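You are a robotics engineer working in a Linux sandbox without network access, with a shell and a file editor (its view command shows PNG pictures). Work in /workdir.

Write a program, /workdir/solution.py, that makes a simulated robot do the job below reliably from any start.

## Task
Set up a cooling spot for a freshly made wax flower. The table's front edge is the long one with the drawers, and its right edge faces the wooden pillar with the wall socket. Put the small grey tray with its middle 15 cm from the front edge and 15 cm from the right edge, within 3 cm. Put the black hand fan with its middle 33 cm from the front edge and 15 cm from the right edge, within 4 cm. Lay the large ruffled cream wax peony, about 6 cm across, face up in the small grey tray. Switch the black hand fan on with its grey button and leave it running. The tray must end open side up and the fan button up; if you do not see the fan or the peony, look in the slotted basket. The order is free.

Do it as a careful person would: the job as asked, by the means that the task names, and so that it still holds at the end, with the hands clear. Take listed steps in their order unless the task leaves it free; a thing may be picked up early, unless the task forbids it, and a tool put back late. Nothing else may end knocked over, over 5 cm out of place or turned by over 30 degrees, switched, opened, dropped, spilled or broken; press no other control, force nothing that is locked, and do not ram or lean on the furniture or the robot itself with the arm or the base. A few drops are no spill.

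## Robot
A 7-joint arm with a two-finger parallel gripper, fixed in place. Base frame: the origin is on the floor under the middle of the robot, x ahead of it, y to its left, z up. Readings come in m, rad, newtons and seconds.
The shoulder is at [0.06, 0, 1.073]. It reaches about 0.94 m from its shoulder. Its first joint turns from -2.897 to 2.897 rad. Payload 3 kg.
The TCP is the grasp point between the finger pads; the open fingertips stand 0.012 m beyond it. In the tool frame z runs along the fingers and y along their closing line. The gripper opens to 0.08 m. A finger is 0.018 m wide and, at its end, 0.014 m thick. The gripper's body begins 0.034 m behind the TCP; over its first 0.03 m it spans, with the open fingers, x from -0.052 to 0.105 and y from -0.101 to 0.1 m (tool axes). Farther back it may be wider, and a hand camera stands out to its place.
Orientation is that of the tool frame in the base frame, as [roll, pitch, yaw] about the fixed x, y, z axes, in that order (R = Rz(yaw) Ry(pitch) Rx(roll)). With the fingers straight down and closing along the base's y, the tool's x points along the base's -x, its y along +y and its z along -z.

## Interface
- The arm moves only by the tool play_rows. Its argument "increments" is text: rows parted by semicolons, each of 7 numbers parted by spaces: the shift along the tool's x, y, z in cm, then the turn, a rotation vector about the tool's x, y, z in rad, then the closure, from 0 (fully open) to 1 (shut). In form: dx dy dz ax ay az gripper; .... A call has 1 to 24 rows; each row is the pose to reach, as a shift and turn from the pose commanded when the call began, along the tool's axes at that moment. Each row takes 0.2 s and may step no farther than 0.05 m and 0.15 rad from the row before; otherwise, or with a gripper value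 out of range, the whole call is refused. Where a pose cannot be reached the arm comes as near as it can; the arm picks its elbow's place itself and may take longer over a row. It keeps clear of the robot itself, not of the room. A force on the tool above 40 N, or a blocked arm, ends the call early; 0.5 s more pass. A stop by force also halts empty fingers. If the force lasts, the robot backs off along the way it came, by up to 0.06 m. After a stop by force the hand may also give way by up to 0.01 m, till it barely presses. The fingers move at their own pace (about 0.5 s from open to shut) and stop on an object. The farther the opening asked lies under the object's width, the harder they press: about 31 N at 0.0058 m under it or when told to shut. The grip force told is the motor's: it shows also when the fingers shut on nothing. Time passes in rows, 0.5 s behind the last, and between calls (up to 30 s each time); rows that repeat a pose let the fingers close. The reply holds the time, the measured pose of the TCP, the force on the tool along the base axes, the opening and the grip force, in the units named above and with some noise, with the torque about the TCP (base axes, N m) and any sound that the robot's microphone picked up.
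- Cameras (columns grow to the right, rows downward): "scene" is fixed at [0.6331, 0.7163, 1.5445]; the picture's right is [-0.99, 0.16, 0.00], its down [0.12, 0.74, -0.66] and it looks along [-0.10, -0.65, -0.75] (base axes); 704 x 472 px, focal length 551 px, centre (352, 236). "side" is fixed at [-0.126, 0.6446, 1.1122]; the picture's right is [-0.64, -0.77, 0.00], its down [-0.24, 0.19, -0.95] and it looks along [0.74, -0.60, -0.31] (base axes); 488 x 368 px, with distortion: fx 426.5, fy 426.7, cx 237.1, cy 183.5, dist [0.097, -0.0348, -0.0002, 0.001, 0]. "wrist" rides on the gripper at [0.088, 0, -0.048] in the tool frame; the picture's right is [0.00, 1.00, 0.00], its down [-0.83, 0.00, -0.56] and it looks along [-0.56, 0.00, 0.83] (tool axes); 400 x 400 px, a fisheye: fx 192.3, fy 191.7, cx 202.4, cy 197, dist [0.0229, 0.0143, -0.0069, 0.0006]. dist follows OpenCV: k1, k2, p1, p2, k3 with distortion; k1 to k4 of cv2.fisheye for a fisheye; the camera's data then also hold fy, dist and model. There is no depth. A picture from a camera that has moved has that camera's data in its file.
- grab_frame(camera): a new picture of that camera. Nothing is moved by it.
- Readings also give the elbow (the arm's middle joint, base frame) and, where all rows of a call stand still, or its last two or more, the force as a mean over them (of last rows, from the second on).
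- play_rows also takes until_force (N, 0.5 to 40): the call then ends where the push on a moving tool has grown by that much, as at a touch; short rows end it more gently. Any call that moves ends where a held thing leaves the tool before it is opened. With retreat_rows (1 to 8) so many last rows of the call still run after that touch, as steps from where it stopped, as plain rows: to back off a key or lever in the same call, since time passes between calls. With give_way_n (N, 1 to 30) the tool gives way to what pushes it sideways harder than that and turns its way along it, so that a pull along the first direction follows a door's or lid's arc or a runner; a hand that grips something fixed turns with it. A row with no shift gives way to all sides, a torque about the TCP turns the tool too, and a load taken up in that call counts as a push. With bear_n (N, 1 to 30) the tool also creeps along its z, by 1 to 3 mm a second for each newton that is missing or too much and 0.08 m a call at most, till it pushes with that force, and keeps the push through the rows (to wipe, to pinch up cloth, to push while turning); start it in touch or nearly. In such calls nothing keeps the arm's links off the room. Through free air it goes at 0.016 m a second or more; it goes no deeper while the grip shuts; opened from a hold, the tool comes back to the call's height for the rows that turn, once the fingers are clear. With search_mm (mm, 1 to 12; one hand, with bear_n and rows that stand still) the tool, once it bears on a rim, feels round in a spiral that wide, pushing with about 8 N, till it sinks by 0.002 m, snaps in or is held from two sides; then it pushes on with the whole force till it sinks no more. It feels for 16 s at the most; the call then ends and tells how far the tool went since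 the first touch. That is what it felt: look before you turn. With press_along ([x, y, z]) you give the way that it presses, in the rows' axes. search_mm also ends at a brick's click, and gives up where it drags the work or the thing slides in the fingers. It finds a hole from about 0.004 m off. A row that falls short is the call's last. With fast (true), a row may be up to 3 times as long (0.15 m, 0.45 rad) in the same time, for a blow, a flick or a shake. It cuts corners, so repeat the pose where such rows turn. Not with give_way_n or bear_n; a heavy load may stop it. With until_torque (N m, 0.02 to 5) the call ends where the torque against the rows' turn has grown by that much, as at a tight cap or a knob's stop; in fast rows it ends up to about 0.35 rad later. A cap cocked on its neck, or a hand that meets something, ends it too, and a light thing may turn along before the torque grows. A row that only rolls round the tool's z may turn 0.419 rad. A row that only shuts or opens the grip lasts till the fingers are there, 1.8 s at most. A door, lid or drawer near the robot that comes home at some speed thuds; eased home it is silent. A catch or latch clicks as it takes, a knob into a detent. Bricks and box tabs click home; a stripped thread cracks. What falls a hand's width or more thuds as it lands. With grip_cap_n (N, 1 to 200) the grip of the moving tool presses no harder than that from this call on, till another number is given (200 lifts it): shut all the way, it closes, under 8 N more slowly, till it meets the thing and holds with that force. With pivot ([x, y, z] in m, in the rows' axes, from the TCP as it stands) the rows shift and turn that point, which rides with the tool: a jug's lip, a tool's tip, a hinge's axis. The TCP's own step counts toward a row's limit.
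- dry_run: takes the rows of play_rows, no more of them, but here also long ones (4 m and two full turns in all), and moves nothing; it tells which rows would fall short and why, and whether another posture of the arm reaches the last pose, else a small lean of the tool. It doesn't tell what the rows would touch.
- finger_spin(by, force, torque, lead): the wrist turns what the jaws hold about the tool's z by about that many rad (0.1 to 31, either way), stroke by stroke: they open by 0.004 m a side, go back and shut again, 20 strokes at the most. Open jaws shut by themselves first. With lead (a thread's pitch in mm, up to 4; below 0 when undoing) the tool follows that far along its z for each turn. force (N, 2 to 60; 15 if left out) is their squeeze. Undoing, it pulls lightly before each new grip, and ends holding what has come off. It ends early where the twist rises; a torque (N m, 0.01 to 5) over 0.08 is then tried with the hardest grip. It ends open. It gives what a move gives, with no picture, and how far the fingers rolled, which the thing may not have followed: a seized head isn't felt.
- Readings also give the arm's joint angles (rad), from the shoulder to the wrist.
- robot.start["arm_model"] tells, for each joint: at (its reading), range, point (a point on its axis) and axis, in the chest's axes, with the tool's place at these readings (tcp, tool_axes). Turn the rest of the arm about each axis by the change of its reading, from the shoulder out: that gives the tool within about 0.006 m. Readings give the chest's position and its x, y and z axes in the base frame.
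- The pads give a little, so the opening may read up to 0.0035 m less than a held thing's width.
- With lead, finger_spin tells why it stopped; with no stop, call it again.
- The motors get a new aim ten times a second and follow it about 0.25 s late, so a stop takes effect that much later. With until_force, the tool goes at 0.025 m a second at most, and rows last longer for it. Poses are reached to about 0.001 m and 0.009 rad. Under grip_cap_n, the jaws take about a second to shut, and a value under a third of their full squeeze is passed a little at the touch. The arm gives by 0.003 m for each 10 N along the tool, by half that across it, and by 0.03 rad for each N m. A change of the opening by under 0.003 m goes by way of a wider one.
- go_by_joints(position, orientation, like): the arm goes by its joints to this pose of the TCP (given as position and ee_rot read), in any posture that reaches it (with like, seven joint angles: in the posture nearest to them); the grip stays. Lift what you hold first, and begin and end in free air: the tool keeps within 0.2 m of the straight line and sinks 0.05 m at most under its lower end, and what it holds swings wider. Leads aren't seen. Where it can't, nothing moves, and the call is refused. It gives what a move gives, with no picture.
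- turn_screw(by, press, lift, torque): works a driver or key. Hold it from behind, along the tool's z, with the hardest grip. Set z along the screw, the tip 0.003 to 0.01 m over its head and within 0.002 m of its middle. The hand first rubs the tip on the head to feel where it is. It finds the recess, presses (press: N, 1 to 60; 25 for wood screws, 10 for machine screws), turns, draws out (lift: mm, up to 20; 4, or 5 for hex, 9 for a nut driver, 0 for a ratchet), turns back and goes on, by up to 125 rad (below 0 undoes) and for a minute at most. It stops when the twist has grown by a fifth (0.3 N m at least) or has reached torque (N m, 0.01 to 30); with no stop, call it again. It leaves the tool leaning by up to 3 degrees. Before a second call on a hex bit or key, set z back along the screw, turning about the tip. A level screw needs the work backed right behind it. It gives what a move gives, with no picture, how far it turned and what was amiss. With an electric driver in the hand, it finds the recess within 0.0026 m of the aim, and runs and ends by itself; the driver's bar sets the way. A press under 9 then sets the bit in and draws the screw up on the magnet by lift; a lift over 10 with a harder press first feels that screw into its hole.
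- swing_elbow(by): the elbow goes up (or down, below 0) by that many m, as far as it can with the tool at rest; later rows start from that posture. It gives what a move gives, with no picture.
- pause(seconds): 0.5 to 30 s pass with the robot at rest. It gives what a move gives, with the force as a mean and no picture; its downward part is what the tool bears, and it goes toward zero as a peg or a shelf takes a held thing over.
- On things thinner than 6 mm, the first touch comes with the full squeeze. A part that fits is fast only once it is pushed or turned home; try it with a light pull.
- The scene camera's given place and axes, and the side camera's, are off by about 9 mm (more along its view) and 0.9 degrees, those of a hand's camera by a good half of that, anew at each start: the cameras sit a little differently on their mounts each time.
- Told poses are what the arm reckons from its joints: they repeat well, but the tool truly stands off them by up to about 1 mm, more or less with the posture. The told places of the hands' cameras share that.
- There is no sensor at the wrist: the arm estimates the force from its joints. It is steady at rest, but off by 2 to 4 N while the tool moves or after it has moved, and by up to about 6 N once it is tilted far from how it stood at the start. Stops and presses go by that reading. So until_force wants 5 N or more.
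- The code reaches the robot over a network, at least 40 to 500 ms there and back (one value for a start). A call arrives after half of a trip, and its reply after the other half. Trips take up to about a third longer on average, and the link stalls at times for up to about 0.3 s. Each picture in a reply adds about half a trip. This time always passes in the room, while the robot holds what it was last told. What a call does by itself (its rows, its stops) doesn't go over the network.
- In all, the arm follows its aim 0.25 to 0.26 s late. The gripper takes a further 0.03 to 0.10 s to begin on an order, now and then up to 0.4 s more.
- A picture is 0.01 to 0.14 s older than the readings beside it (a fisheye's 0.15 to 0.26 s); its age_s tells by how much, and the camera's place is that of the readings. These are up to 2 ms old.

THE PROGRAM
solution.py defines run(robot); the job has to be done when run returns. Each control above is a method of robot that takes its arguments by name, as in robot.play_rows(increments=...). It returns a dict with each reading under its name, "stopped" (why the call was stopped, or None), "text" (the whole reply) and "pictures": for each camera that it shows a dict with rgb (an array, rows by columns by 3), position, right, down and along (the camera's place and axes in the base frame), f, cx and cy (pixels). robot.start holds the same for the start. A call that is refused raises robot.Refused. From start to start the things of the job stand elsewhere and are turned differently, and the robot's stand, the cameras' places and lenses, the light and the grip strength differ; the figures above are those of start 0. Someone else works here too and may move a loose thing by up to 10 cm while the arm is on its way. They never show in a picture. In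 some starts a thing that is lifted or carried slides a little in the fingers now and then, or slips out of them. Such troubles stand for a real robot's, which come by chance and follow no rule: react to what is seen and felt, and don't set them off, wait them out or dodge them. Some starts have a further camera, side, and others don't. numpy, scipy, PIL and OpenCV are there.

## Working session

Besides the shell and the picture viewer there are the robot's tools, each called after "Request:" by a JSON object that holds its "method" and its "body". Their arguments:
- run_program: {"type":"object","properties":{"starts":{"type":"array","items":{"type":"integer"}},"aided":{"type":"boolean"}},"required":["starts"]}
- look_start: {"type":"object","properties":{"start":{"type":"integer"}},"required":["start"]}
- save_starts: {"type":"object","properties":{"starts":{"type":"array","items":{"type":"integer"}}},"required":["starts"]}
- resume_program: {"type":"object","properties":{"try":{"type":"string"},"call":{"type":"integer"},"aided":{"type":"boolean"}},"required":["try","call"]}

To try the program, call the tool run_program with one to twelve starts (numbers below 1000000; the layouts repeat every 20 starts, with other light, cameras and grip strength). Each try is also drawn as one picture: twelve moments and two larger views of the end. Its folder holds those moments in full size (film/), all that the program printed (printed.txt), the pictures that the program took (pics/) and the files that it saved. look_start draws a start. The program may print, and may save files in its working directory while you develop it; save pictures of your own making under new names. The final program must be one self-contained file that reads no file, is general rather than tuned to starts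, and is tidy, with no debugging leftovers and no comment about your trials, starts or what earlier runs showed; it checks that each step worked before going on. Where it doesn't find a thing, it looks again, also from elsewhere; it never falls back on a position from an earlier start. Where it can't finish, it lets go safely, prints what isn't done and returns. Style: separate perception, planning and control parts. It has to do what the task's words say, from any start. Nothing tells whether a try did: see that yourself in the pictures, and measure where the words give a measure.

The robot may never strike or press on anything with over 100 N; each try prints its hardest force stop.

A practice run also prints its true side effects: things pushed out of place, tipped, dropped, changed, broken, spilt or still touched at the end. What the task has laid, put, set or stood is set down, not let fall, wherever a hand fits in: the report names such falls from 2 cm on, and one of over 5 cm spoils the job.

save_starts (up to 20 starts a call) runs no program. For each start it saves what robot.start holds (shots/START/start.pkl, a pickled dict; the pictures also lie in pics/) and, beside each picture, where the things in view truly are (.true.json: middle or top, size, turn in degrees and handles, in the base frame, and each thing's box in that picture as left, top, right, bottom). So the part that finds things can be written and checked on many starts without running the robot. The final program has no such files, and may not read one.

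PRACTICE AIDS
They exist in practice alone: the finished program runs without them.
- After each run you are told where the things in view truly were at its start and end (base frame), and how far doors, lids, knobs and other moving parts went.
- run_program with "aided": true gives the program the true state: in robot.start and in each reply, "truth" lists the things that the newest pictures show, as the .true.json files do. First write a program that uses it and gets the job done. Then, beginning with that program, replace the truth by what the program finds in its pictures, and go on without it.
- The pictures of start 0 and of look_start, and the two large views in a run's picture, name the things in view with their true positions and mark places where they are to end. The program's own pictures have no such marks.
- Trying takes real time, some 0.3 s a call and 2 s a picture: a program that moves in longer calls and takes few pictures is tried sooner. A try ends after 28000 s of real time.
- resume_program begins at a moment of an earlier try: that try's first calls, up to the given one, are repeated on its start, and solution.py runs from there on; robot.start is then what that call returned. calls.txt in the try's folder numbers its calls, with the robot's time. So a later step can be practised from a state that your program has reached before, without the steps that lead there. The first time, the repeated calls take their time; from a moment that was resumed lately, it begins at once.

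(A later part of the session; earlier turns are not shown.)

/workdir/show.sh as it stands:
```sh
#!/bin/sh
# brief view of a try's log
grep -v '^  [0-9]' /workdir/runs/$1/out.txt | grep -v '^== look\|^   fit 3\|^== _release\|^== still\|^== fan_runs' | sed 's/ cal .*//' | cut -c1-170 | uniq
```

```bash
cd /workdir && cat src/p1b_pattern.py src/p1c_find.py
```

```text
def straight_edge(start, end, rising, count):
    """Rows of a point on an edge and the direction in which the tone rises across it."""
    return np.c_[np.linspace(start, end, count), np.tile(rising, (count, 1))]


def round_edge(middle, radius, sign, count):
    return np.c_[ring_points(middle, radius, count), ring_points(0, sign, count)]


def box_edge(middle, length, width, sign, spacing, corner=0.0):
    sides = []
    for outward, along, out, half in (((1, 0, 0), (0, 1, 0), length / 2, width / 2 - corner),
                                      ((0, 1, 0), (1, 0, 0), width / 2, length / 2 - corner)):
        for side in np.outer((1, -1), outward):
            ends = middle + out * side + np.outer((-half, half), along)
            sides.append(straight_edge(*ends, sign * side, int(2 * half / spacing) + 2))
    return np.vstack(sides)


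class Pattern:
    """The edges that a thing shows in one tone, in its own axes.

    An edge is tested by two probes that lie `width` to either side of it.
    """

    def __init__(self, tone, contrast, *edges):
        self.tone, self.contrast = tone, contrast
        self.points, self.rising = np.hsplit(np.vstack(edges), 2)

    def probes(self, width):
        return np.array([self.points + width * self.rising, self.points - width * self.rising])

    def _agreement(self, high, low):
        rise = high - low
        return rise / (abs(rise) + self.contrast)

    def agreements(self, views, frames, width):
        probes = self.probes(width)
        points = np.stack([frame.to_base(probes) for frame in frames], 1)
        return np.hstack([self._agreement(*view.tone_at(self.tone, points)) for view in views])

    def match(self, views, frame, width):
        """How well the edges agree with the views, from -1 to 1. Up to half of them may be hidden."""
        found = self.agreements(views, [frame], width)
        return np.nansum(found) / max(np.isfinite(found).sum(), found.size / 2)

    def search(self, views, plane, size, step, yaws, count):
        """The best level frames on a plane, from its origin to `size` along its x and y."""
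        probes = self.probes(1.3 * step)
        border = int(np.linalg.norm(probes[..., :2], axis=-1).max() / step) + 2
        rows, columns = (np.array(size) / step).astype(int)
        grid = np.moveaxis(np.mgrid[-border:rows + border, -border:columns + border, :1], 0, -1)[:, :, 0]
        heights, layer_of = np.unique(probes[..., 2].round(3), return_inverse=True)
        totals = np.zeros((len(yaws), rows, columns), np.float32)
        for view in views:
            layers = [view.tone_at(self.tone, plane.to_base(grid * step + z * UP)) for z in heights]
            windows = np.lib.stride_tricks.sliding_window_view(np.array(layers), (rows, columns), (1, 2))
            for total, yaw in zip(totals, yaws):
                cells = (Frame.level(np.zeros(3), yaw).to_base(probes) / step + border).round().astype(int)
                for high, low in zip(*np.dstack([layer_of, cells[..., :2]])):
                    total += cv2.patchNaNs(self._agreement(windows[tuple(high)], windows[tuple(low)]), 0)
        peaks = np.argwhere(totals == ndimage.maximum_filter(totals, 7))
        peaks = peaks[np.argsort(-totals[tuple(peaks.T)])[:count]]
        return [plane @ Frame.level([row * step, column * step, 0], yaws[turn])
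                for turn, row, column in peaks]

    def refine(self, views, frame, spread, widths):
        """The frame nearby that agrees best, sought within `spread` for each of its six freedoms."""
        random, free = np.random.default_rng(0), np.flatnonzero(spread)
        scatter = np.diag(np.square(spread)[free])
        for width in np.r_[np.geomspace(*widths, 8), [widths[1]] * 6]:
            steps = np.zeros((25 * len(free), 6))
            steps[:, free] = random.multivariate_normal(np.zeros(len(free)), scatter, len(steps))
            scores = np.nansum(self.agreements(views, [frame.moved(step) for step in steps], width), 1)
            best = steps[np.argsort(-scores)[:len(steps) // 6]]
            scatter = 0.35 * scatter + 0.65 * best[:, free].T @ best[:, free] / len(best)
            frame = frame.moved(best.mean(0))
        return frame


TABLE_EDGES = Pattern("blue", 0.04, straight_edge((0, 0.02, 0), (0, 1.0, 0), (1, 0, 0), 36),
                      straight_edge((0.02, 0, 0), (0.42, 0, 0), (0, 1, 0), 24))
PAST_THE_CORNER = Pattern("blue", 0.15, straight_edge((0, -0.2, 0), (0, -0.03, 0), (1, 0, 0), 12))


def table_quality(views, frames):
    """High where both edges show all along, have a white top inside them and end at the corner."""
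    shown, overrun = [], []
    for view, frame in zip(views, frames):
        inside = frame.to_base([TABLE_EDGES.probes(width)[0] for width in (0.015, 0.06, 0.1)])
        white = np.clip(2 + view.tone_at("blue", inside).min(0) / 0.3, 0, 1)
        shown.append(TABLE_EDGES.agreements([view], [frame], 0.005)[0] * white)
        overrun.append(PAST_THE_CORNER.match([view], frame, 0.008))
    stretches = [np.nansum(part) / max(np.isfinite(part).sum(), 8)
                 for part in np.split(np.array(shown), [12, 36], 1)]
    return (np.mean(stretches) + min(stretches) - max(0.0, np.mean(overrun))) / 2


def find_table(views):
    """The table's frame to a few centimetres, or None. The cameras' places may be a little off."""
    floor_plan, found = Frame.level([-0.6, -1.0, TABLE_HEIGHT]), []
    for guess in TABLE_EDGES.search(views, floor_plan, (1.7, 2.0), 0.015, np.radians(range(0, 360, 2)), 12):
        frames = [TABLE_EDGES.refine([view], guess, (0.015, 0.015, 0, 0, 0, 0.03), (0.015, 0.005))
                  for view in views]
        middle = guess.moved(np.median([guess.step_to(frame) for frame in frames], 0))
        found.append((table_quality(views, frames), middle))
    quality, table = max(found, key=lambda option: option[0])
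    return table if quality > 0.3 else None


def refine_table(views, table):
    return TABLE_EDGES.refine(views, table, (0.012, 0.012, 0, 0, 0, 0.02), (0.015, 0.002))


class Finder:
    """Finds one thing on the table by its pattern.

    The search goes by `step` through the given yaws and heights; the fit then frees what has a
    `spread`, ends with probes of the given `width` and has to reach the `least` match.
    """

    def __init__(self, pattern, step, yaws, heights, spread, width, least):
        self.pattern, self.step, self.yaws, self.heights = pattern, step, np.radians(yaws), heights
        self.spread, self.width, self.least = np.array(spread), width, least

    def _fit(self, views, frame, spread):
        frame = self.pattern.refine(views, frame, spread, (1.3 * self.step, self.width))
        return self.pattern.match(views, frame, 1.5 * self.width), frame

    def best(self, views, table):
        """The match and the frame of what looks most like the thing."""
        guesses = []
        for view, height in itertools.product(views, self.heights):
            plane = table @ Frame.level(height * UP)
            guesses += [(self.pattern.match([view], frame, 1.3 * self.step), view, frame)
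                        for frame in self.pattern.search([view], plane, WORK_AREA, self.step, self.yaws, 2)]
        guesses.sort(key=lambda guess: -guess[0])
        fits = [self._fit(views, self._fit([view], frame, self.spread)[1], self.spread)
                for _, view, frame in guesses[:6]]
        return max(fits, key=lambda fit: fit[0])

    def find(self, views, table, expected):
        """The thing's frame, or None. It is sought where it is expected first."""
        match, frame = self._fit(views, expected, self.spread)
        if match < 1.15 * self.least:
            match, frame = max((match, frame), self.best(views, table), key=lambda fit: fit[0])
        return frame if match > self.least else None

    def confirms(self, view, frame):
        """Whether the thing still shows at this place."""
        match, now = self._fit([view], frame, self.spread * [1, 1, 0, 0, 0, 1])
        return match > 0.7 * self.least and level_distance(now.origin, frame.origin) < 0.006


class PeonyFinder(Finder):
    """The peony's outline is the same either way up, but its back is a smooth disc."""

    BACK = Pattern("light", 0.15, round_edge(0, PEONY_BASE_RADIUS, -1, 40))
    BACK_UP = Frame((PEONY_HEIGHT / 2 + PEONY_WIDEST_AT) * UP, FINGERS_DOWN)

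    @staticmethod
    def _as_if_face_up(frame):
        if frame.tilt < np.pi / 2:
            return frame
        return Frame.level(frame.to_base(PEONY_WIDEST_AT * UP) - PEONY_HEIGHT / 2 * UP)

    def find(self, views, table, expected):
        frame = super().find(views, table, self._as_if_face_up(expected))
        if frame is None:
            return None
        back = frame @ self.BACK_UP
        middle = back.to_base(np.vstack([ring_points(0, radius) for radius in (0.003, 0.006, 0.009)]))
        if np.median([np.std(view.tone_at("light", middle)) for view in views]) < 0.04:
            return self.BACK.refine(views, back, (0.002, 0.002, 0.003, 0.2, 0.2, 0), (0.003, 0.0008))
        return frame

    def confirms(self, view, frame):
        return super().confirms(view, self._as_if_face_up(frame))


HEAD_TOP = np.array([HEAD_X, 0, HEAD_HEIGHT])
FINDERS = {
    "basket": Finder(
        Pattern("light", 0.3, box_edge(0.071 * UP, 0.239, 0.127, 1, 0.012, BASKET_CORNER)),
        step=0.003, yaws=range(0, 180, 3), heights=[0], spread=(0.003, 0.003, 0, 0, 0, 0.03),
        width=0.001, least=0.5),
    "tray": Finder(
        Pattern("light", 0.15, box_edge(TRAY_SIZE[2] * UP, 0.091, 0.06, 1, 0.008, 0.005),
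                box_edge(TRAY_FLOOR * UP, 0.08, 0.049, -1, 0.016, 0.005)),
        step=0.003, yaws=range(0, 180, 6), heights=[0], spread=(0.003, 0.003, 0, 0, 0, 0.05),
        width=0.001, least=0.45),
    "fan": Finder(
        Pattern("not navy", 0.5, box_edge((-0.0256, 0, HANDLE_HEIGHT), 0.0903, 0.0204, -1, 0.005, 0.002),
                round_edge(HEAD_TOP, HUB_RADIUS, -1, 17), round_edge(HEAD_TOP, GRILLE_RADIUS, 1, 31)),
        step=0.0028, yaws=range(0, 360, 5), heights=[0, 0.025, 0.05, 0.07],
        spread=(0.003, 0.003, 0.008, 0.15, 0.12, 0.05), width=0.001, least=0.46),
    "peony": PeonyFinder(
        Pattern("cream", 0.3, round_edge(PEONY_HEIGHT / 2 * UP, 0.0215, -1, 32)),
        step=0.005, yaws=[0], heights=[0, 0.025, 0.05, 0.07], spread=(0.003, 0.003, 0.008, 0, 0, 0),
        width=0.004, least=0.27),
}


def find_clutter(views, table, things):
    """For each of the table's cells 1 where some other thing's edge shows, 0 if not, NaN if unseen."""
    cells = table.to_base(CELLS)
    detail = np.min([view.tone_at("detail", cells) for view in views], 0)
    marked = detail > 0.025
    for name, frame in things.items():
        shadows = np.ones_like(marked)
        for view in views:
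            mask = cv2.fillConvexPoly(np.zeros_like(view.valid), view.outline(frame.to_base(SHAPES[name])), 1)
            shadows &= cv2.remap(mask, view.project(cells).astype(np.float32), None, cv2.INTER_NEAREST) > 0
        marked &= ~ndimage.binary_dilation(shadows, iterations=3)
    patches, _ = ndimage.label(marked, np.ones((3, 3)))
    marked &= np.bincount(patches.ravel())[patches] > 25
    return np.where(np.isnan(detail), np.nan, marked)


def rotor_flicker(views, fan):
    """How much more the fan's grille changes between still pictures than its hub does."""
    def changes(inner, outer):
        points = fan.to_base(np.vstack([ring_points(HEAD_TOP, radius, 200)
                                        for radius in np.linspace(inner, outer, 12)]))
        shades = np.exp([view.tone_at("light", points) for view in views])
        shaken = [np.exp(views[0].tone_at("light", points + shake)) for shake in ring_points(0, 0.0004, 4)]
        harmless = np.c_[np.ones(len(points)), shades.mean(0), shaken[0] - shaken[2], shaken[1] - shaken[3]]
        left = shades.T - harmless @ np.linalg.lstsq(harmless, shades.T, rcond=None)[0]
        return np.median(left.std(0))

    return changes(HUB_RADIUS + 0.002, GRILLE_RADIUS - 0.001) / changes(0.003, HUB_RADIUS - 0.002)
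```

```bash
cd /workdir && cat src/p2_plan.py src/p3_ctrl.py
```

```text
# ======================================================================================
# Planning
# ======================================================================================

class World:
    """What is known of the table and the things on it."""

    def __init__(self, table):
        self.table = table
        self.things = {}
        self.clutter = np.zeros(CELLS.shape[:2], bool)
        self.clutter_distance = np.ones(CELLS.shape[:2])

    def note_clutter(self, marks):
        off_the_edges = CELLS[..., :2].min(-1) > 0.02
        self.clutter = np.where(np.isnan(marks), self.clutter, marks > 0) & off_the_edges
        if self.clutter.any():
            self.clutter_distance = ndimage.distance_transform_edt(~self.clutter) * CELL

    def in_basket(self, point):
        basket = self.things.get("basket")
        return basket is not None and outline_distance(
            basket.to_local(point), BASKET_SIZE, BASKET_CORNER) < 0

    def clearance(self, points, ignore=()):
        """The least distance of the points from all known obstacles."""
        on_table = self.table.to_local(points)
        found = [box_distance(on_table, (PARTITION_X, -0.01, -0.1),
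                              (PARTITION_X + 0.2, 2.0, PARTITION_HEIGHT))]
        beside = ndimage.map_coordinates(self.clutter_distance, on_table[:, :2].T / CELL, order=1, cval=1)
        found.append(column_distance(beside, on_table[:, 2] - CLUTTER_HEIGHT))
        if "table" not in ignore:
            found.append(on_table[:, 2])
        for name, frame in self.things.items():
            if name not in ignore:
                found += self._distances(name, frame.to_local(points), "fill" not in ignore)
        return min(distances.min() for distances in found)

    @staticmethod
    def _distances(name, points, filled):
        x, y, z = points.T
        if name == "fan":
            return [column_distance(np.hypot(x - HEAD_X, y) - HEAD_RADIUS, np.maximum(-z, z - HEAD_HEIGHT)),
                    box_distance(points, (HANDLE_END, -HANDLE_WIDTH / 2, 0),
                                 (HEAD_X, HANDLE_WIDTH / 2, BUTTON[2]))]
        if name == "peony":
            return [column_distance(np.hypot(x, y) - PEONY_RADIUS, np.maximum(-z, z - PEONY_HEIGHT))]
        size, corner, wall, floor = {"basket": (BASKET_SIZE, BASKET_CORNER, BASKET_WALL, BASKET_FILL),
                                     "tray": (TRAY_SIZE, TRAY_CORNER, TRAY_WALL, TRAY_FLOOR)}[name]
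        beside = outline_distance(points, size, corner)
        walls = column_distance(np.maximum(beside, -wall - beside), z - size[2])
        return [walls, column_distance(beside, z - floor)] if filled else [walls]


class Reach:
    """Which hand poses the arm can take."""

    def __init__(self, start):
        model = start["arm_model"]
        joints = np.array(model["point"])
        chest = Frame(start["chest position"], np.transpose(start["chest axes"]))
        self.shoulder = chest.to_base(joints[1])
        self.length = np.linalg.norm(joints[3] - joints[1]) + np.linalg.norm(joints[5] - joints[3])
        wrist = np.array(model["tcp"]) - joints[5]
        self.wrist_behind = abs(wrist @ model["axis"][6])
        self.wrist_aside = np.sqrt(wrist @ wrist - self.wrist_behind ** 2)
        self.middle_twist = np.mean(model["range"][6])

    def _wrist(self, pose):
        """The wrist's distance from the shoulder, along the fingers and across them."""
        along = tool_frame(pose).axes[:, 2]
        out = pose[:3] - self.wrist_behind * along - self.shoulder
        return out @ along, np.linalg.norm(np.cross(out, along)) - self.wrist_aside

    def spare(self, pose):
        """How far the arm is from being stretched out."""
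        return self.length - np.hypot(*self._wrist(pose))

    def strain(self, pose):
        """How far the wrist has to bend back from an easy posture."""
        along, across = self._wrist(pose)
        bend = np.arctan2(across, along) - np.arccos(min(np.hypot(along, across) / self.length, 1))
        return max(0.0, 0.2 - bend)

    def easy_yaw(self, point):
        """The hand's yaw that leaves the last joint in the middle of its range."""
        out = point[:3] - self.shoulder
        return np.arctan2(out[1], out[0]) - self.middle_twist

    def unwound(self, point, yaw):
        return self.easy_yaw(point) + wrap(yaw - self.easy_yaw(point))

    def allows(self, pose):
        return self.spare(pose) > 0.005 and abs(pose[3] - self.easy_yaw(pose)) < 2.3


class Grip:
    """The poses that lead from above a thing to its grip, the jaws' settings, and `held`, the
    thing's frame in the tool's once it is gripped."""

    def __init__(self, name, way, held, gap, widths, squeeze):
        self.name, self.way, self.held = name, way, held
        self.gap, self.widths, self.squeeze = gap, widths, squeeze

    def holds(self, gap):
        return self.widths[0] < gap < self.widths[1]


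def seated(pose, thing, middle):
    """A round thing's frame in the tool's, once the jaws have centred it and squared it up."""
    held = tool_frame(pose).inverse() @ thing
    axis = held.axes[:, 2]
    axes = Rotation.align_vectors([axis * [1, 0, 1]], [axis])[0].as_matrix() @ held.axes
    return Frame(held.to_base(middle) * [1, 0, 1] - axes @ middle, axes)


def tilt_left(held):
    """How much of a held thing's tilt the hand cannot take out by leaning over the table."""
    lean = hand_pose(held.inverse(), 0)[5]
    return max(0.0, lean - 0.65, -1.0 - lean)


def tip_drop(lean):
    """How far the lowest corner of a finger stands under the TCP."""
    return FINGERTIP * np.cos(lean) + FINGER_WIDTH / 2 * abs(np.sin(lean))


class Planner:
    """Chooses hand poses and routes that the arm reaches and that keep clear of the room."""

    def __init__(self, world, reach, arm_reaches):
        self.world, self.reach, self.arm_reaches = world, reach, arm_reaches
        self.failed_poses = []

    def body_margin(self, pose, ignore=()):
        return self.world.clearance(tool_frame(pose).to_base(HAND_BODY), ignore)

    def finger_margin(self, pose, gap, ignore=()):
        return self.world.clearance(tool_frame(pose).to_base(finger_points(gap)), ("fill", "table", *ignore))

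    def jaw_margin(self, pose, gap, name):
        """How far other things stay from the space through which the jaws shut on this one."""
        swept = box_points((-FINGER_WIDTH / 2, -gap / 2, FINGERTIP), (FINGER_WIDTH / 2, gap / 2, FINGERTIP), 0.003)
        return self.world.clearance(tool_frame(pose).to_base(swept), ("fill", "table", name))

    def pose_at(self, point, yaw, lean=0.0, roll=0.0):
        return np.r_[point, self.reach.unwound(point, yaw), roll, lean]

    def _comfort_cost(self, pose, start, margin):
        """Low for a roomy pose in easy reach that needs little turning and has not failed before."""
        repeats = sum(np.exp(-np.linalg.norm((pose - failed) * [40, 40, 40, 3, 3, 3]))
                      for failed in self.failed_poses)
        return (300 * max(0.0, 0.012 - margin) + 60 * max(0.0, 0.03 - self.reach.spare(pose)) + 2 * repeats
                + 0.5 * abs(pose[5]) + 0.2 * abs(pose[3] - start[3]) + self.reach.strain(pose))

    def _best(self, options, what):
        """Of rows of a cost, a pose and further notes, the cheapest whose pose the arm reaches."""
        for option in sorted(options, key=lambda option: option[0])[:25]:
            if self.arm_reaches(option[1]):
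                return option[1:] if len(option) > 2 else option[1]
        raise Trouble(f"no clear way to {what}")

    def route(self, start, goal, gap, load=None):
        """Poses that lead to the goal. A `load`, given as points in tool axes, is carried low."""
        table = self.world.table
        points = np.vstack([HAND_BODY, finger_points(gap)] + ([] if load is None else [load]))

        def margin(pose):
            return self.world.clearance(tool_frame(pose).to_base(points))

        def clear_height(pose):
            wanted = min([0.018] + [room - 0.002 + 0.15 * level_distance(pose, end) for end, room in ends])
            while (lacking := wanted - margin(pose)) > 0:
                pose = shifted(pose, (lacking + 0.002) * UP)
            return pose[2]

        def drawn_back(pose, distance):
            excess = table.to_local(pose[:3])[0] - PARTITION_X + distance
            return shifted(pose, -max(0.0, excess) * table.axes[:, 0])

        ends, ways = [(start, margin(start)), (goal, margin(goal))], []
        for distance in (0, 0.15, 0.22):
            corners = [drawn_back(start, distance), drawn_back(goal, distance), goal]
            poses = np.array([start, *subdivided(start, corners, 0.012, 0.06)])
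            if load is not None:
                poses[1:-1, 2] = min(start[2], goal[2])
            heights = np.array([clear_height(pose) for pose in poses])
            apart = abs(np.subtract.outer(*[np.arange(len(poses))] * 2))
            poses[:, 2] = (heights - 0.012 * np.maximum(apart - 1, 0)).max(1)
            if min(map(self.reach.spare, poses)) > min(0.0, self.reach.spare(start) - 0.005):
                ways.append(np.array([start, *poses[:-1:2], poses[-1], goal]))
        if not ways:
            raise Trouble("no clear way to get there")
        return list(min(ways, key=lambda way: abs(np.diff(way[:, :3], axis=0) * [1, 1, 2]).sum())[1:])

    def view(self, point, offset, start):
        """A pose in which the hand's camera looks down at the point, from an offset in table axes."""
        table, options = self.world.table, []
        for back, turn, lean in itertools.product((0, 0.03, 0.06, 0.1, 0.15), angles(0, 330, 30),
                                                  (0, -0.25, -0.5)):
            eye = point + table.axes @ np.subtract(offset, [back, 0, 0])
            pose = self.pose_at(eye, table.yaw + turn, lean)
            pose[:3] -= tool_frame(pose).axes @ CAMERA_MOUNT.origin
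            ray = unit((tool_frame(pose) @ CAMERA_MOUNT).to_local(point))
            off_middle = np.arccos(ray @ unit(np.array([0, -0.3, 1])))
            cost = 6 * back + off_middle + 0.25 * abs(pose[3] - start[3]) + self.reach.strain(pose)
            if off_middle < 0.5 and self.reach.allows(pose) and self.body_margin(pose) > 0.03:
                if self.world.clearance(tool_frame(pose).to_base(finger_points(FULL_GAP))) > 0.02:
                    options.append((cost, pose))
        return self._best(options, "look there")

    def grip(self, name, start):
        plan = {"tray": self._tray_grip, "fan": self._fan_grip, "peony": self._peony_grip}[name]
        return plan(self.world.things[name], start)

    def _tray_grip(self, tray, start):
        """Across the tray's width or, where a finger has no room beside it, on one of its walls."""
        length, width, _ = TRAY_SIZE
        holds = [(30 * abs(x), x, 0, 0, width) for x in (0, -0.012, 0.012, -0.024, 0.024)]
        for side in (-0.5, 0.5):
            holds += [(2.0, 0, side * (width - TRAY_WALL), 0, TRAY_WALL),
                      (2.5, side * (length - TRAY_WALL), 0, np.pi / 2, TRAY_WALL)]
        options = []
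        for (cost, x, y, yaw, span), turn, lean in itertools.product(holds, (0, np.pi), (0, -0.25)):
            pose = self.pose_at(tray.to_base([x, y, 0.004 + tip_drop(lean)]), tray.yaw + yaw + turn, lean)
            margin = min(self.body_margin(pose), self.finger_margin(pose, span + 0.012, ["tray"]) + 0.003)
            if margin > 0.004 and self.reach.allows(pose):
                options.append((cost + self._comfort_cost(pose, start, margin + 0.004), pose, span))
        pose, span = self._best(options, "grip the tray")
        return Grip("tray", [shifted(pose, 0.07 * UP), shifted(pose, 0.03 * UP), pose],
                    tool_frame(pose).inverse() @ tray, span + 0.012, (span - 0.004, span + 0.004), 20)

    def _fan_grip(self, fan, start):
        """Across the fan's head, as far as may be from its front, so that it can be laid button up."""
        options, gap, head = [], 0.074, np.array([HEAD_X, 0, 0.7 * HEAD_HEIGHT])
        frames = [fan] if fan.tilt > 0.1 else []
        if fan.tilt < 0.4:
            frames.append(Frame.level(fan.to_base(head), fan.yaw) @ Frame.level(-head))
        for frame, turn, lean in itertools.product(frames, angles(0, 350, 10), angles(-180, 176, 4)):
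            height = BUTTON[2] + 0.004 + tip_drop(lean) if abs(lean) < 2 else 0.3 * HEAD_HEIGHT
            tool = frame @ tool_frame([HEAD_X, 0, height, turn, 0, lean])
            pose = hand_pose(tool, self.reach.easy_yaw(tool.origin))
            if tool.tilt < 2.1 or not self.reach.allows(pose):
                continue
            margin = min(self.body_margin(pose), self.finger_margin(pose, gap) + 0.008)
            if margin > 0.003 and self.jaw_margin(pose, gap, "fan") > 0:
                held = seated(pose, fan, head)
                cost = self._comfort_cost(pose, start, margin) + np.cos(turn) ** 2 + 30 * tilt_left(held)
                options.append((cost, pose, held))
        pose, held = self._best(options, "grip the fan")
        return Grip("fan", [shifted(pose, 0.065 * UP), shifted(pose, 0.028 * UP), pose],
                    held, gap, (0.046, 0.06), 200)

    def _peony_grip(self, peony, start):
        """Across the peony's widest part. Where a finger has no room, it first nudges the peony aside."""
        widest, face_down = peony.to_base(PEONY_WIDEST_AT * UP), peony.tilt > np.pi / 2
        options, gap = [], 0.062
        for depth in (0.01, 0.006) if face_down else (0.0065, 0.002, -0.003):
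            for turn, lean in itertools.product(angles(0, 345, 15), angles(-42, 36, 6)):
                middle = self.pose_at(widest + (tip_drop(lean) - depth) * UP, self.world.table.yaw + turn, lean)
                pose = self._with_room_for_fingers(middle, gap) if self.reach.allows(middle) else None
                if pose is not None and (margin := self.body_margin(pose, ["peony"])) > 0.003:
                    cost = self._comfort_cost(pose, start, margin) + 40 * level_distance(pose, middle)
                    held = seated(middle, peony, PEONY_WIDEST_AT * UP)
                    options.append((cost + 30 * tilt_left(held), pose, middle, held))
            if options:
                break
        pose, middle, held = self._best(options, "grip the peony")
        way = [shifted(middle, 0.075 * UP), shifted(middle, 0.035 * UP)]
        if level_distance(middle, pose) > 0.003:
            over = next((rise for rise in np.outer(np.arange(0, 0.024, 0.002), UP)
                         if self.finger_margin(shifted(middle, rise), gap, ["peony"]) > 0.002), 0.024 * UP)
            beyond = 0.009 * unit(pose[:3] - middle[:3])
            way += [shifted(middle, over), shifted(pose, over + beyond), shifted(pose, over)]
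        return Grip("peony", way + [pose], held, gap, (0.025, 0.052), 15)

    def _with_room_for_fingers(self, middle, gap):
        """The nearest pose along the jaws' line in which both fingers have room, or None."""
        for nudge in sorted(np.arange(-8, 9) * 0.003, key=abs):
            pose = shifted(middle, nudge * tool_frame(middle).axes[:, 1])
            if min(self.finger_margin(pose, gap, ["peony"]), self.jaw_margin(pose, gap, "peony")) > 0.004:
                return pose
        return None

    def free_spot(self):
        """The roomiest place near the table's corner."""
        spots = self.world.table.to_base(box_points((0.09, 0.09, 0), (0.33, 0.3, 0), 0.02))
        return max(spots, key=lambda spot: self.world.clearance(spot[None], ["table"]))

    def set_down(self, grip, goal, start):
        """The pose that rests the held thing on the goal, as near to upright as the hand can lean."""
        name, table, options = grip.name, self.world.table, []
        roll, upright_lean = hand_pose(grip.held.inverse(), 0)[4:]
        ignore = ["table", "tray"] if name == "peony" else ["table"]
        for turn in angles(0, 350, 10):
            for tilt in np.arange(0, abs(upright_lean) + 0.01, 0.04):
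                pose = self.pose_at(goal, table.yaw + turn, upright_lean - np.sign(upright_lean) * tilt, roll)
                shape = (tool_frame(pose) @ grip.held).to_base(SHAPES[name])
                room_to_topple = np.clip(0.1 * (tilt - 0.8), 0, 0.02)
                middle = (shape.min(0) + shape.max(0)) / 2 if tilt else (tool_frame(pose) @ grip.held).origin
                shift = goal - [*middle[:2], shape[:, 2].min() - room_to_topple]
                pose = shifted(pose, shift)
                margin, room = self.body_margin(pose), self.world.clearance(shape + shift, ignore)
                if min(margin, room) > 0.003 and self.reach.allows(pose):
                    cost = self._comfort_cost(pose, start, margin) + 20 * max(0.0, 0.05 - room) + 30 * tilt
                    if name == "peony" and not tilt:
                        cost += 4 * abs(np.cos(pose[3] - self.world.things["tray"].yaw))
                    options.append((cost, pose, tilt))
                    break
        return self._best(options, f"set the {name} down")

    def press(self, start):
        """The pose in which the shut fingertips just touch the fan's button."""
        fan, options = self.world.things["fan"], []
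        point = fan.to_base(np.add(BUTTON, [-0.002, 0, FINGERTIP]))
        for turn in (0, np.pi):
            pose = self.pose_at(point, fan.yaw + turn)
            margin = self.body_margin(pose)
            if margin > 0.003 and self.reach.allows(pose):
                options.append((self._comfort_cost(pose, start, margin) + turn / 3, pose))
        return self._best(options, "press the button")


# ======================================================================================
# Control
# ======================================================================================

class Arm:
    """Straight moves and grips by way of play_rows."""

    MAX_ROWS, MAX_TURN = 24, 0.12

    def __init__(self, robot):
        self.robot = robot
        self.reading = robot.start
        self.aim = self.tool
        joints = self.reading["joint angles"]
        self.yaw = joints[0] + joints[2] - joints[4] - joints[6]
        self.asked_gap = min(self.gap, FULL_GAP)
        self.clicks = 0

    @property
    def tool(self):
        turn = Rotation.from_euler("xyz", self.reading["ee_rot"])
        return Frame(self.reading["position"], turn.as_matrix())

    @property
    def pose(self):
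        return hand_pose(self.aim, self.yaw)

    @property
    def gap(self):
        return self.reading["finger_gap"]

    def _rows(self, poses):
        closure = 1 - self.asked_gap / FULL_GAP
        steps = [self.aim.step_to(tool_frame(pose)) * [100, 100, 100, 1, 1, 1] for pose in poses]
        return ";".join(" ".join(f"{value:.4f}" for value in (*step, closure)) for step in steps)

    def reaches(self, pose):
        rows = self._rows(np.linspace(self.pose, pose, 13)[1:])
        return "short by" not in self.robot.dry_run(increments=rows)["text"]

    def _play(self, poses, **options):
        self.reading = self.robot.play_rows(increments=self._rows(poses), **options)
        self.clicks += "click" in str(self.reading.get("heard", ""))
        tool = self.tool
        errors = [tool_frame(pose).step_to(tool) for pose in poses]
        if self.reading["stopped"] or np.linalg.norm(errors[-1][:3]) > 0.008:
            self.aim = tool
            self.yaw = poses[np.argmin(np.linalg.norm(errors, axis=1))][3]
            return self.reading["stopped"] or "the arm fell short"
        self.aim, self.yaw = tool_frame(poses[-1]).moved(errors[-1] / 2), poses[-1][3]
        return None

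    def follow(self, way, step, settle=0, **options):
        """Go through the poses at `step` per row; give the reason if the move ended early."""
        poses = subdivided(self.pose, way, step, self.MAX_TURN) + [way[-1]] * settle
        for part in np.array_split(poses, -(-len(poses) // self.MAX_ROWS)):
            stopped = self._play(part, **options)
            if stopped:
                return stopped
        return None

    def move(self, *way, step=0.035, settle=0):
        stopped = self.follow(way, step, settle)
        if stopped:
            raise Trouble(stopped)

    def feel(self, *way, step=0.002, force=6):
        """Move slowly; give the reason if a touch or anything else ended the move."""
        return self.follow(way, step, until_force=force)

    def set_gap(self, gap, squeeze=200):
        self.asked_gap = float(np.clip(gap, 0, FULL_GAP))
        self._play([self.pose] * 3, grip_cap_n=squeeze)
```

```bash
cd /workdir && cat src/p4_job.py; cat dev/wrap.py dev/drop.py dev/resume.py
```

```text
# ======================================================================================
# The job
# ======================================================================================

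class Scout:
    """Carries the hand's camera about and keeps the picture of the world up to date."""

    # Hand poses over the table's corner. They differ in all three angles, for the calibration.
    SURVEY = [(0.22, 0.25, 0.24, 0.0, 0.0, 0.35), (0.3, 0.22, 0.2, 0.3, 0.35, -0.4),
              (0.26, 0.14, 0.22, 1.2, 0.0, 0.3), (0.32, 0.22, 0.2, 1.7, -0.3, -0.45),
              (0.26, 0.28, 0.2, 2.7, 0.3, -0.2), (0.36, 0.15, 0.2, 3.1, 0.0, -0.45)]
    EYE_OFFSETS = [(0, 0.05, 0.17), (-0.06, 0, 0.16), (0, -0.05, 0.17)]
    SEARCH_SPOTS = [(0.46, 0.14, 0.06), (0.2, 0.14, 0.06), (0.2, 0.4, 0.06), (0.46, 0.4, 0.06)]

    def __init__(self, robot, arm):
        self.robot, self.arm = robot, arm
        self.calibration, self.reach = Calibration(), Reach(robot.start)
        self.load = None
        self.world = World(self._find_table())
        self.plan = Planner(self.world, self.reach, arm.reaches)

    def go(self, pose, **options):
        self.arm.move(*self.plan.route(self.arm.pose, pose, self.arm.gap, self.load), **options)

    def snap(self):
        parts = np.split(finger_points(self.arm.gap), 2) + ([] if self.load is None else [self.load])
        picture = self.robot.grab_frame(camera="wrist")["pictures"]["wrist"]
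        view = View(picture, [self.arm.tool.to_base(part) for part in parts])
        self.calibration.correct([view])
        return view

    def _find_table(self):
        """Look until the view from over the table's corner bears out where it was taken to be."""
        views, last = [View(self.robot.start["pictures"]["scene"])], None
        for turn in (1.0, -2.0, 0.5, 1.0, -0.5, 0.0):
            views.append(self.snap())
            table, pose = find_table(views), self.arm.pose
            if table and last and np.linalg.norm(last.step_to(table) * [1, 1, 1, 0, 0, 0.3]) < 0.06:
                return table
            if table:
                over = table.to_base([0.16, 0.14, PARTITION_HEIGHT + 0.05])
                pose = np.r_[over, self.reach.unwound(over, table.yaw), 0, -0.2]
            else:
                pose = pose + [0, 0, 0.03, turn, 0, 0]
            self.arm.move(pose, settle=2)
            last = table
        raise Trouble("the table was not found")

    def _views_from(self, poses):
        views = []
        for pose in poses:
            self.go(pose, settle=3)
            views.append(self.snap())
        self.calibration.learn(views)
        self.calibration.correct(views)
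        return views

    def _look(self, point):
        return self._views_from(self.plan.view(point, offset, self.arm.pose) for offset in self.EYE_OFFSETS)

    def survey(self):
        """Calibrate the hand's camera, measure the table and the basket, and sight the other things."""
        world = self.world
        poses = [self.plan.pose_at(world.table.to_base([x, y, z]), world.table.yaw + yaw, lean, roll)
                 for x, y, z, yaw, roll, lean in self.SURVEY]
        views = self._views_from(filter(self.reach.allows, poses))
        world.table = refine_table(views, world.table)
        for name, finder in FINDERS.items():
            world.things[name] = finder.best(views[-3:], world.table)[1]
        self.locate("basket")
        self.calibration.correct(views)
        world.table = refine_table(views, world.table)

    def locate(self, name):
        """Measure a thing from close by. If it is not where it was, look all over the table."""
        world = self.world
        spots = [world.things[name].origin + 0.02 * UP, *world.table.to_base(self.SEARCH_SPOTS)]
        if name == "basket":
            spots[0] = spots[0] + 0.04 * UP
        for _ in range(8):
            spot = spots.pop(0)
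            views = self._look(spot)
            frame = FINDERS[name].find(views, world.table, world.things[name])
            if frame:
                world.things[name] = frame
                if level_distance(frame.origin, spot) < 0.06:
                    world.note_clutter(find_clutter(views, world.table, world.things))
                    return frame
                spots.insert(0, np.r_[frame.origin[:2], max(frame.origin[2] + 0.02, spot[2])])
            elif not spots:
                break
        raise Trouble(f"the {name} was not found")

    def still_there(self, name):
        return FINDERS[name].confirms(self.snap(), self.world.things[name])

    def fan_runs(self):
        fan = self.world.things["fan"]
        self.go(self.plan.view(fan.to_base(HEAD_TOP), 0.09 * UP, self.arm.pose))
        views = []
        for wait in (2.0, *np.linspace(0.5, 0.8, 7)):
            self.robot.pause(seconds=wait)
            views.append(self.snap())
        return rotor_flicker(views, fan) > 1.6


class Job:
    """The steps of the task. Each one looks first and acts only if something is left to do."""

    ATTEMPTS, ROUNDS = 6, 3

    def __init__(self, robot):
        self.robot, self.arm = robot, Arm(robot)
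        self.scout = Scout(robot, self.arm)
        self.world, self.plan = self.scout.world, self.scout.plan
        self.grip, self.doubted = None, None
        self.presses = 0

    def run(self):
        """Go round the steps until a whole round finds nothing to do; give what is not done."""
        self.scout.survey()
        steps = dict(zip(GOALS, (self.place_tray, self.place_fan, self.place_peony, self.start_fan)))
        for _ in range(self.ROUNDS):
            attempts = {goal: self._achieve(step) for goal, step in steps.items()}
            if all(count == 0 for count in attempts.values()):
                break
        return [goal for goal, count in attempts.items() if count is None]

    def _achieve(self, step):
        """Repeat a step until it finds its goal met; give the number of attempts, or None."""
        for attempt in range(self.ATTEMPTS):
            try:
                if step():
                    return attempt
            except (Trouble, self.robot.Refused) as trouble:
                print(f"{step.__name__}: {trouble}")
                self.let_go()
        return None

    def place_tray(self):
        goal = self.world.table.to_base(TRAY_GOAL)
        if level_distance(self.scout.locate("tray").origin, goal) < 0.015:
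            return True
        self._pick("tray")
        self._set_down(goal)
        return False

    def place_fan(self):
        goal = self.world.table.to_base(FAN_GOAL)
        fan = self.scout.locate("fan")
        if level_distance(fan.origin, goal) < 0.02 and fan.tilt < 0.08:
            return True
        self._pick("fan")
        self._set_down(goal)
        return False

    def place_peony(self):
        peony = self.scout.locate("peony")
        x, y, z = self.world.things["tray"].to_local(peony.origin)
        if abs(x) < 0.024 and abs(y) < 0.009 and z < TRAY_FLOOR + 0.004 and peony.tilt < 0.1:
            return True
        self._pick("peony")
        self._set_down(self.world.things["tray"].to_base(TRAY_FLOOR * UP))
        return False

    def start_fan(self):
        if self.presses > 1:
            self.robot.pause(seconds=30)  # a rotor that was switched off takes this long to stop
        if self.scout.locate("fan").tilt > 0.15:
            raise Trouble("the fan does not lie flat")
        if self.scout.fan_runs():
            return True
        self._press_button()
        return False

    def _check_place(self, name):
        """Make sure that a thing was not moved since it was measured, unless that was just settled."""
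        place = self.world.things[name].origin
        settled = self.doubted is not None and level_distance(place, self.doubted) < 0.003
        if not settled and not self.scout.still_there(name):
            self.doubted = place
            return False
        return True

    def _pick(self, name):
        arm, grip = self.arm, self.plan.grip(name, self.arm.pose)
        arm.set_gap(grip.gap)
        self.scout.go(grip.way[0], settle=3)
        if not self._check_place(name):
            raise Trouble(f"the {name} is no longer seen where it was")
        self.grip = grip
        self.plan.failed_poses.append(grip.way[-1])
        arm.move(grip.way[1], step=0.015)
        arm.feel(*grip.way[2:])
        if np.linalg.norm(arm.pose[:3] - grip.way[-1][:3]) > 0.006:
            raise Trouble(f"the fingers met something on their way to the {name}")
        arm.set_gap(0, grip.squeeze)
        if not grip.holds(arm.gap):
            raise Trouble(f"the fingers missed the {name}")
        self.plan.failed_poses.pop()
        self.scout.load = grip.held.to_base(SHAPES[name])
        lift = 0.02
        if self.world.in_basket(self.world.things.pop(name).origin):
            lowest = arm.tool.to_base(self.scout.load)[:, 2].min()
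            lift = max(lift, TABLE_HEIGHT + BASKET_SIZE[2] + 0.015 - lowest)
        arm.move(shifted(arm.pose, lift * UP), step=0.008)

    def _set_down(self, goal):
        """Rest the held thing on the goal. If it cannot be stood upright, right it on a free spot."""
        arm, grip = self.arm, self.grip
        pose, tilt = self.plan.set_down(grip, goal, arm.pose)
        if tilt > 0.3:
            pose, _ = self.plan.set_down(grip, self.plan.free_spot(), arm.pose)
        self.scout.go(shifted(pose, 0.018 * UP), step=0.025, settle=3)
        if not grip.holds(arm.gap):
            raise Trouble(f"the {grip.name} slipped")
        if grip.name == "peony" and tilt <= 0.3 and not self._check_place("tray"):
            self._set_down(self.scout.locate("tray").to_base(TRAY_FLOOR * UP))
            return
        for force in (5, 7):
            if arm.pose[2] > pose[2] + 0.003:
                arm.feel(shifted(pose, -0.005 * (tilt < 0.8) * UP), step=0.0012, force=force)
        self._release()

    def _release(self):
        arm, grip = self.arm, self.grip
        if self.scout.load is not None:
            place = arm.tool @ grip.held
            height = TABLE_HEIGHT if grip.name == "tray" else place.origin[2]
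            self.world.things[grip.name] = Frame.level([*place.origin[:2], height], place.yaw)
        if grip and arm.gap > 0.001:
            arm.set_gap(min(arm.gap + 0.01, grip.gap))
        self.grip = self.scout.load = None
        arm.follow([shifted(arm.pose, 0.06 * UP)], 0.012)

    def let_go(self):
        """Lower what is still held until it rests, then draw the hand back."""
        arm = self.arm
        if self.scout.load is not None:
            arm.set_gap(0, self.grip.squeeze)
            if arm.gap > 0.001:
                arm.feel(shifted(arm.pose, (TABLE_HEIGHT - arm.pose[2]) * UP))
        if self.grip or arm.pose[2] < TABLE_HEIGHT + 0.1:
            self._release()

    def _press_button(self):
        arm, touch = self.arm, self.plan.press(self.arm.pose)
        self.scout.go(shifted(touch, 0.08 * UP), settle=3)
        if not self._check_place("fan"):
            raise Trouble("the fan is no longer seen where it was")
        arm.set_gap(0)
        arm.move(shifted(touch, 0.008 * UP), step=0.012)
        self.presses += 1
        arm.feel(shifted(touch, -0.008 * UP), step=0.001, force=min(5 + 2 * self.presses, 12))
        arm.move(shifted(touch, 0.08 * UP), step=0.02)
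        arm.set_gap(FULL_GAP)

    def withdraw(self):
        table = self.world.table
        self.scout.go(np.r_[table.to_base([0.2, 0.15, 0.3]), self.arm.pose[3], 0, 0])


GOALS = ("the tray in its place", "the fan in its place", "the peony in the tray", "the fan running")


def run(robot):
    undone = GOALS
    try:
        job = Job(robot)
        undone = job.run()
        job.withdraw()
    except (Trouble, robot.Refused) as trouble:
        print(f"Stopped: {trouble}")
    print("Not done: " + "; ".join(undone) if undone else "All done.")


# ---------------- dev logging ----------------
import pickle, time, sys, io, contextlib, traceback
np.set_printoptions(precision=3,suppress=True,linewidth=200)
_NAMES={'small weighing tray':'tray','black hand fan':'fan','large wax peony':'peony'}
_OFFS={'tray':90,'fan':180,'peony':0}
_L=[]; _T={}; _F=open('out.txt','w'); _tag=['']
def _p(*a): print(*a,file=_F,flush=True)
def _up(r):
    for t in r.get('truth',[]):
        if t['name'] in _NAMES and 'centre' in t:
            n=_NAMES[t['name']]
            if n in _T and (np.linalg.norm(np.subtract(_T[n]['centre'],t['centre']))>0.003): _p('TRUTH',n,_T[n]['centre'],'->',t['centre'],t['yaw'],t['tilt'])
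            _T[n]=t
def _wrap(cls,name,before=None,after=None):
    f=getattr(cls,name) if cls else globals()[name]
    def g(*a,**k):
        if before: before(*a,**k)
        r=f(*a,**k)
        if after: after(r,*a,**k)
        return r
    g.__name__=name
    if cls: setattr(cls,name,g)
    else: globals()[name]=g
def _tagger(t):
    def b(s,*a,**k): _tag[0]=' '.join([t]+[x for x in a if isinstance(x,str)]); _p('==',_tag[0])
    return b
def _played(r,s,poses,**k):
    l=s.reading; _p('  %.1f'%l['time_s'],poses[-1],'err',((np.array(l['position'])-poses[-1][:3])*1000).round(1),l['force'],l['finger_gap'],l['grasp_force'],l['joint angles'],l.get('heard',''),(r or '')[:100])
def _snapped(v,s):
    r=s.robot._last; _up(r); _L.append(dict(pictures=r['pictures'],reading={k:x for k,x in s.arm.reading.items() if k not in('truth','pictures')},tag=_tag[0],T=dict(_T),load=s.load,err=s.calibration.error.copy()))
def _located(f,s,n):
    _L[-1]['found']=(f.origin,f.axes); _L[-1]['table']=(s.world.table.origin,s.world.table.axes); _L[-1]['clutter']=s.world.clutter
    _p('LOC',n,s.world.table.to_local(f.origin),'yaw %.0f tilt %.0f'%(np.degrees(f.yaw-s.world.table.yaw),np.degrees(f.tilt)),'err',((f.origin-[*_T[n]['centre'][:2],_T[n]['foot_top_z'][0]])*1000).round(1) if n in _T else '',_T[n]['tilt'] if n in _T else '','cal',(s.calibration.error*1000).round(1))
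for _n in ('_find_table','still_there','fan_runs'): _wrap(Scout,_n,_tagger(_n))
_wrap(Scout,'survey',_tagger('survey'),lambda r,s:_p('TABLE',s.world.table.origin,np.degrees(s.world.table.yaw)))
_wrap(Scout,'locate',_tagger('look'),_located)
for _n in ('_pick','_set_down','_release','let_go','_press_button'): _wrap(Job,_n,_tagger(_n))
_wrap(Arm,'_play',None,_played); _wrap(Scout,'snap',None,_snapped)
_wrap(None,'rotor_flicker',None,lambda r,*a:_p('FLICKER',r))
_wrap(Finder,'_fit',None,lambda r,s,v,f,sp:(len(v)>1 or _tag[0].startswith('still')) and _p('   fit',len(v),'%.2f'%r[0],'moved %.1f'%(1000*level_distance(r[1].origin,f.origin))))
_run=run
class _Spy:
    def __init__(s,r): s._r=r
    def __getattr__(s,n): return getattr(s._r,n)
    def grab_frame(s,**k): s._last=s._r.grab_frame(**k); return s._last
def run(robot):
    _up(robot.start); t=time.process_time()
    try: _run(_Spy(robot))
    finally:
        _p('CPU',time.process_time()-t); pickle.dump(dict(start=robot.start,log=_L),open('log.pkl','wb'))
def _dry(s,**k):
    r=s._r.dry_run(**k)
    if 'row' in str(r.get('would fall short'))[:4]: _p('   DRY',r['text'][:200])
    return r
_Spy.dry_run=_dry
_wrap(Planner,'set_down',None,lambda r,*a:_p('   SETDOWN',r[0],'tilt %.0f'%np.degrees(r[1])))

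# dev: open the jaws once per thing on the way, to practise recovery
DROP={'fan':(0.0,0.19),'peony':(0.0,0.25)}
_go=Scout.go
def _dropgo(s,pose,**o):
    name=None if s.load is None else [n for n in SHAPES if len(SHAPES[n])==len(s.load)][0]
    if name not in DROP: return _go(s,pose,**o)
    rng=np.random.default_rng(int(s.robot.start['pictures']['scene']['rgb'].sum())+len(name))
    d=rng.uniform(*DROP.pop(name)); arm=s.arm; p0=arm.pose
    poses=subdivided(p0,s.plan.route(p0,pose,arm.gap,s.load),0.025,0.12)
    k=next((i for i,p in enumerate(poses) if level_distance(p,p0)>d),len(poses)-1); poses=poses[:k+3]
    while len(poses)>22: arm._play(poses[:10]); poses=poses[10:]
    rows=arm._rows(poses[:-3]); arm.asked_gap=arm.gap+0.005; rows=(rows+';' if rows else '')+arm._rows(poses[-3:]); arm.asked_gap=0
    arm.reading=s.robot.play_rows(increments=rows); arm.aim=arm.tool; arm.yaw=poses[-1][3]
    _p('DROPPED',name,round(d,3),s.world.table.to_local(poses[-3:][0][:3])); raise Trouble('dev drop')
Scout.go=_dropgo

# dev: when resuming in the middle, rise first
_run2=run
def run(robot):
    a=Arm(robot); print(repr(robot.dry_run(increments="0 0 -1 0 0 0 0").get('would fall short','NOKEY')), 'arm_model' in robot.start)
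    a.move(shifted(a.pose,max(0.01,1.03-a.pose[2])*UP)); a.set_gap(0.08)
    st=dict(robot.start); st.update(a.reading); st['pictures']=robot.grab_frame(camera='scene')['pictures']
    if 'arm_model' not in st: st['arm_model']=pickle.load(open('/workdir/shots/0/start.pkl','rb'))['arm_model']
    robot.start=st
    _run2(robot)
```

```bash
cd /workdir && ./show.sh 011_start23 | tail -50; grep -n 'FLICKER' runs/011*/out.txt runs/009*/out.txt runs/010*/out.txt
```

```text
LOC fan [0.51  0.182 0.048] yaw 76 tilt 1 err [-1.5  0.5 -0.1] 0
== _pick fan
   fit 1 0.45 moved 0.2
== _set_down
   SETDOWN [0.617 0.308 0.8   0.003 0.    0.286] tilt 0
TRUTH fan [0.79, 0.29, 0.832] -> [0.611, 0.258, 0.783] -100.0 0
LOC fan [ 0.33   0.151 -0.001] yaw 80 tilt 1 err [-2.1  0.6 -0.8] 0
LOC peony [0.519 0.072 0.05 ] yaw 0 tilt 0 err [-1.2  1.3 -1.3] 0
== _pick peony
   fit 1 0.32 moved 2.7
== _set_down
   SETDOWN [0.429 0.257 0.777 1.225 0.    0.209] tilt 0
DROPPED peony 0.225 [0.287 0.117 0.056]
== let_go
TRUTH peony [0.799, 0.179, 0.826] -> [0.572, 0.227, 0.781] -49.0 48
LOC peony [0.295 0.12  0.006] yaw 0 tilt 0 err [ 1.8  0.8 19. ] 48
== _pick peony
   fit 1 0.42 moved 1.4
== _set_down
   SETDOWN [ 0.429  0.257  0.782  1.225  0.    -0.209] tilt 0
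TRUTH peony [0.572, 0.227, 0.781] -> [0.429, 0.255, 0.796] 44.0 43
   fit 1 0.63 moved 5.8
TRUTH tray [0.431, 0.257, 0.766] -> [0.427, 0.251, 0.766] -109.0 0
TRUTH peony [0.429, 0.255, 0.796] -> [0.43, 0.258, 0.778] 48.0 0
LOC peony [0.149 0.151 0.002] yaw 85 tilt 0 err [-2.4  0.4 -2.4] 0
LOC fan [ 0.33   0.151 -0.001] yaw 80 tilt 1 err [-2.1  0.8 -0.7] 0
TRUTH fan [0.611, 0.258, 0.783] -> [0.613, 0.204, 0.783] -99.0 0
FLICKER 1.0961966349156613
== _press_button
   fit 1 0.09 moved 14.0
== let_go
LOC fan [ 0.333  0.097 -0.002] yaw 80 tilt 0 err [-1.5  0.8 -1.5] 0
FLICKER 1.7084172980537375
LOC tray [0.147 0.144 0.   ] yaw 161 tilt 0 err [-1.5  0.7  0. ] 0
LOC fan [ 0.332  0.096 -0.001] yaw 80 tilt 0 err [-1.9  0.5 -0.6] 0
== _pick fan
   fit 1 0.45 moved 0.9
== _set_down
   SETDOWN [ 0.617  0.308  0.799  2.97   0.    -0.076] tilt 0
TRUTH fan [0.613, 0.204, 0.783] -> [0.612, 0.258, 0.783] -100.0 0
LOC fan [ 0.331  0.15  -0.001] yaw 80 tilt 1 err [-2.7  0.2 -0.7] 0
LOC peony [0.149 0.151 0.001] yaw 85 tilt 0 err [-2.7  0.1 -2.5] 0
LOC fan [ 0.331  0.15  -0.001] yaw 80 tilt 1 err [-2.7  0.2 -0.6] 0
FLICKER 1.806883132300888
LOC tray [0.147 0.144 0.   ] yaw 160 tilt 0 err [-1.5  0.6  0. ] 0
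LOC fan [ 0.331  0.15  -0.001] yaw 80 tilt 1 err [-2.6  0.3 -0.7] 0
LOC peony [0.149 0.151 0.002] yaw 85 tilt 0 err [-2.7  0.4 -2. ] 0
LOC fan [ 0.331  0.15  -0.001] yaw 80 tilt 1 err [-2.5 -0.1 -0.7] 0
FLICKER 1.818417748334775
CPU 57.189055714999995
runs/011_start22/out.txt:456:FLICKER 1.427196021640084
runs/011_start22/out.txt:473:FLICKER 1.188789990573292
runs/011_start22/out.txt:490:FLICKER 1.2278721749153387
runs/011_start22/out.txt:507:FLICKER 1.2088854911724827
runs/011_start22/out.txt:524:FLICKER 1.1674946855617967
runs/011_start22/out.txt:541:FLICKER 1.3692751057887074
runs/011_start23/out.txt:210:FLICKER 1.0961966349156613
runs/011_start23/out.txt:230:FLICKER 1.7084172980537375
runs/011_start23/out.txt:280:FLICKER 1.806883132300888
runs/011_start23/out.txt:307:FLICKER 1.818417748334775
runs/011_start29/out.txt:273:FLICKER 1.2304975807367937
runs/011_start29/out.txt:291:FLICKER 6.241455828678243
runs/011_start29/out.txt:318:FLICKER 6.546052974114949
runs/011_start30/out.txt:177:FLICKER 1.482147024620426
runs/011_start30/out.txt:195:FLICKER 9.115676863664119
runs/011_start30/out.txt:222:FLICKER 9.511550967987263
runs/011_start31/out.txt:206:FLICKER 1.2486376717199068
runs/011_start31/out.txt:224:FLICKER 5.511808738766614
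runs/011_start31/out.txt:251:FLICKER 5.707043403515824
runs/009_start0/out.txt:143:FLICKER 2.1683977
runs/009_start0/out.txt:170:FLICKER 1.3517135
runs/009_start0/out.txt:188:FLICKER 8.00995
runs/009_start0/out.txt:215:FLICKER 8.017099
runs/009_start1/out.txt:196:FLICKER 1.1445342
runs/009_start1/out.txt:214:FLICKER 1.3205379
runs/009_start1/out.txt:232:FLICKER 1.0878092
runs/009_start1/out.txt:250:FLICKER 1.352501
runs/009_start1/out.txt:268:FLICKER 1.182058
runs/009_start1/out.txt:286:FLICKER 2.3000658
runs/009_start1/out.txt:369:FLICKER 2.0997388
runs/009_start1/out.txt:456:FLICKER 2.196951
runs/010_start1/out.txt:183:FLICKER 1.0817686781853753
runs/010_start1/out.txt:201:FLICKER 3.0530535720533343
runs/010_start1/out.txt:228:FLICKER 2.8970408119228717
```

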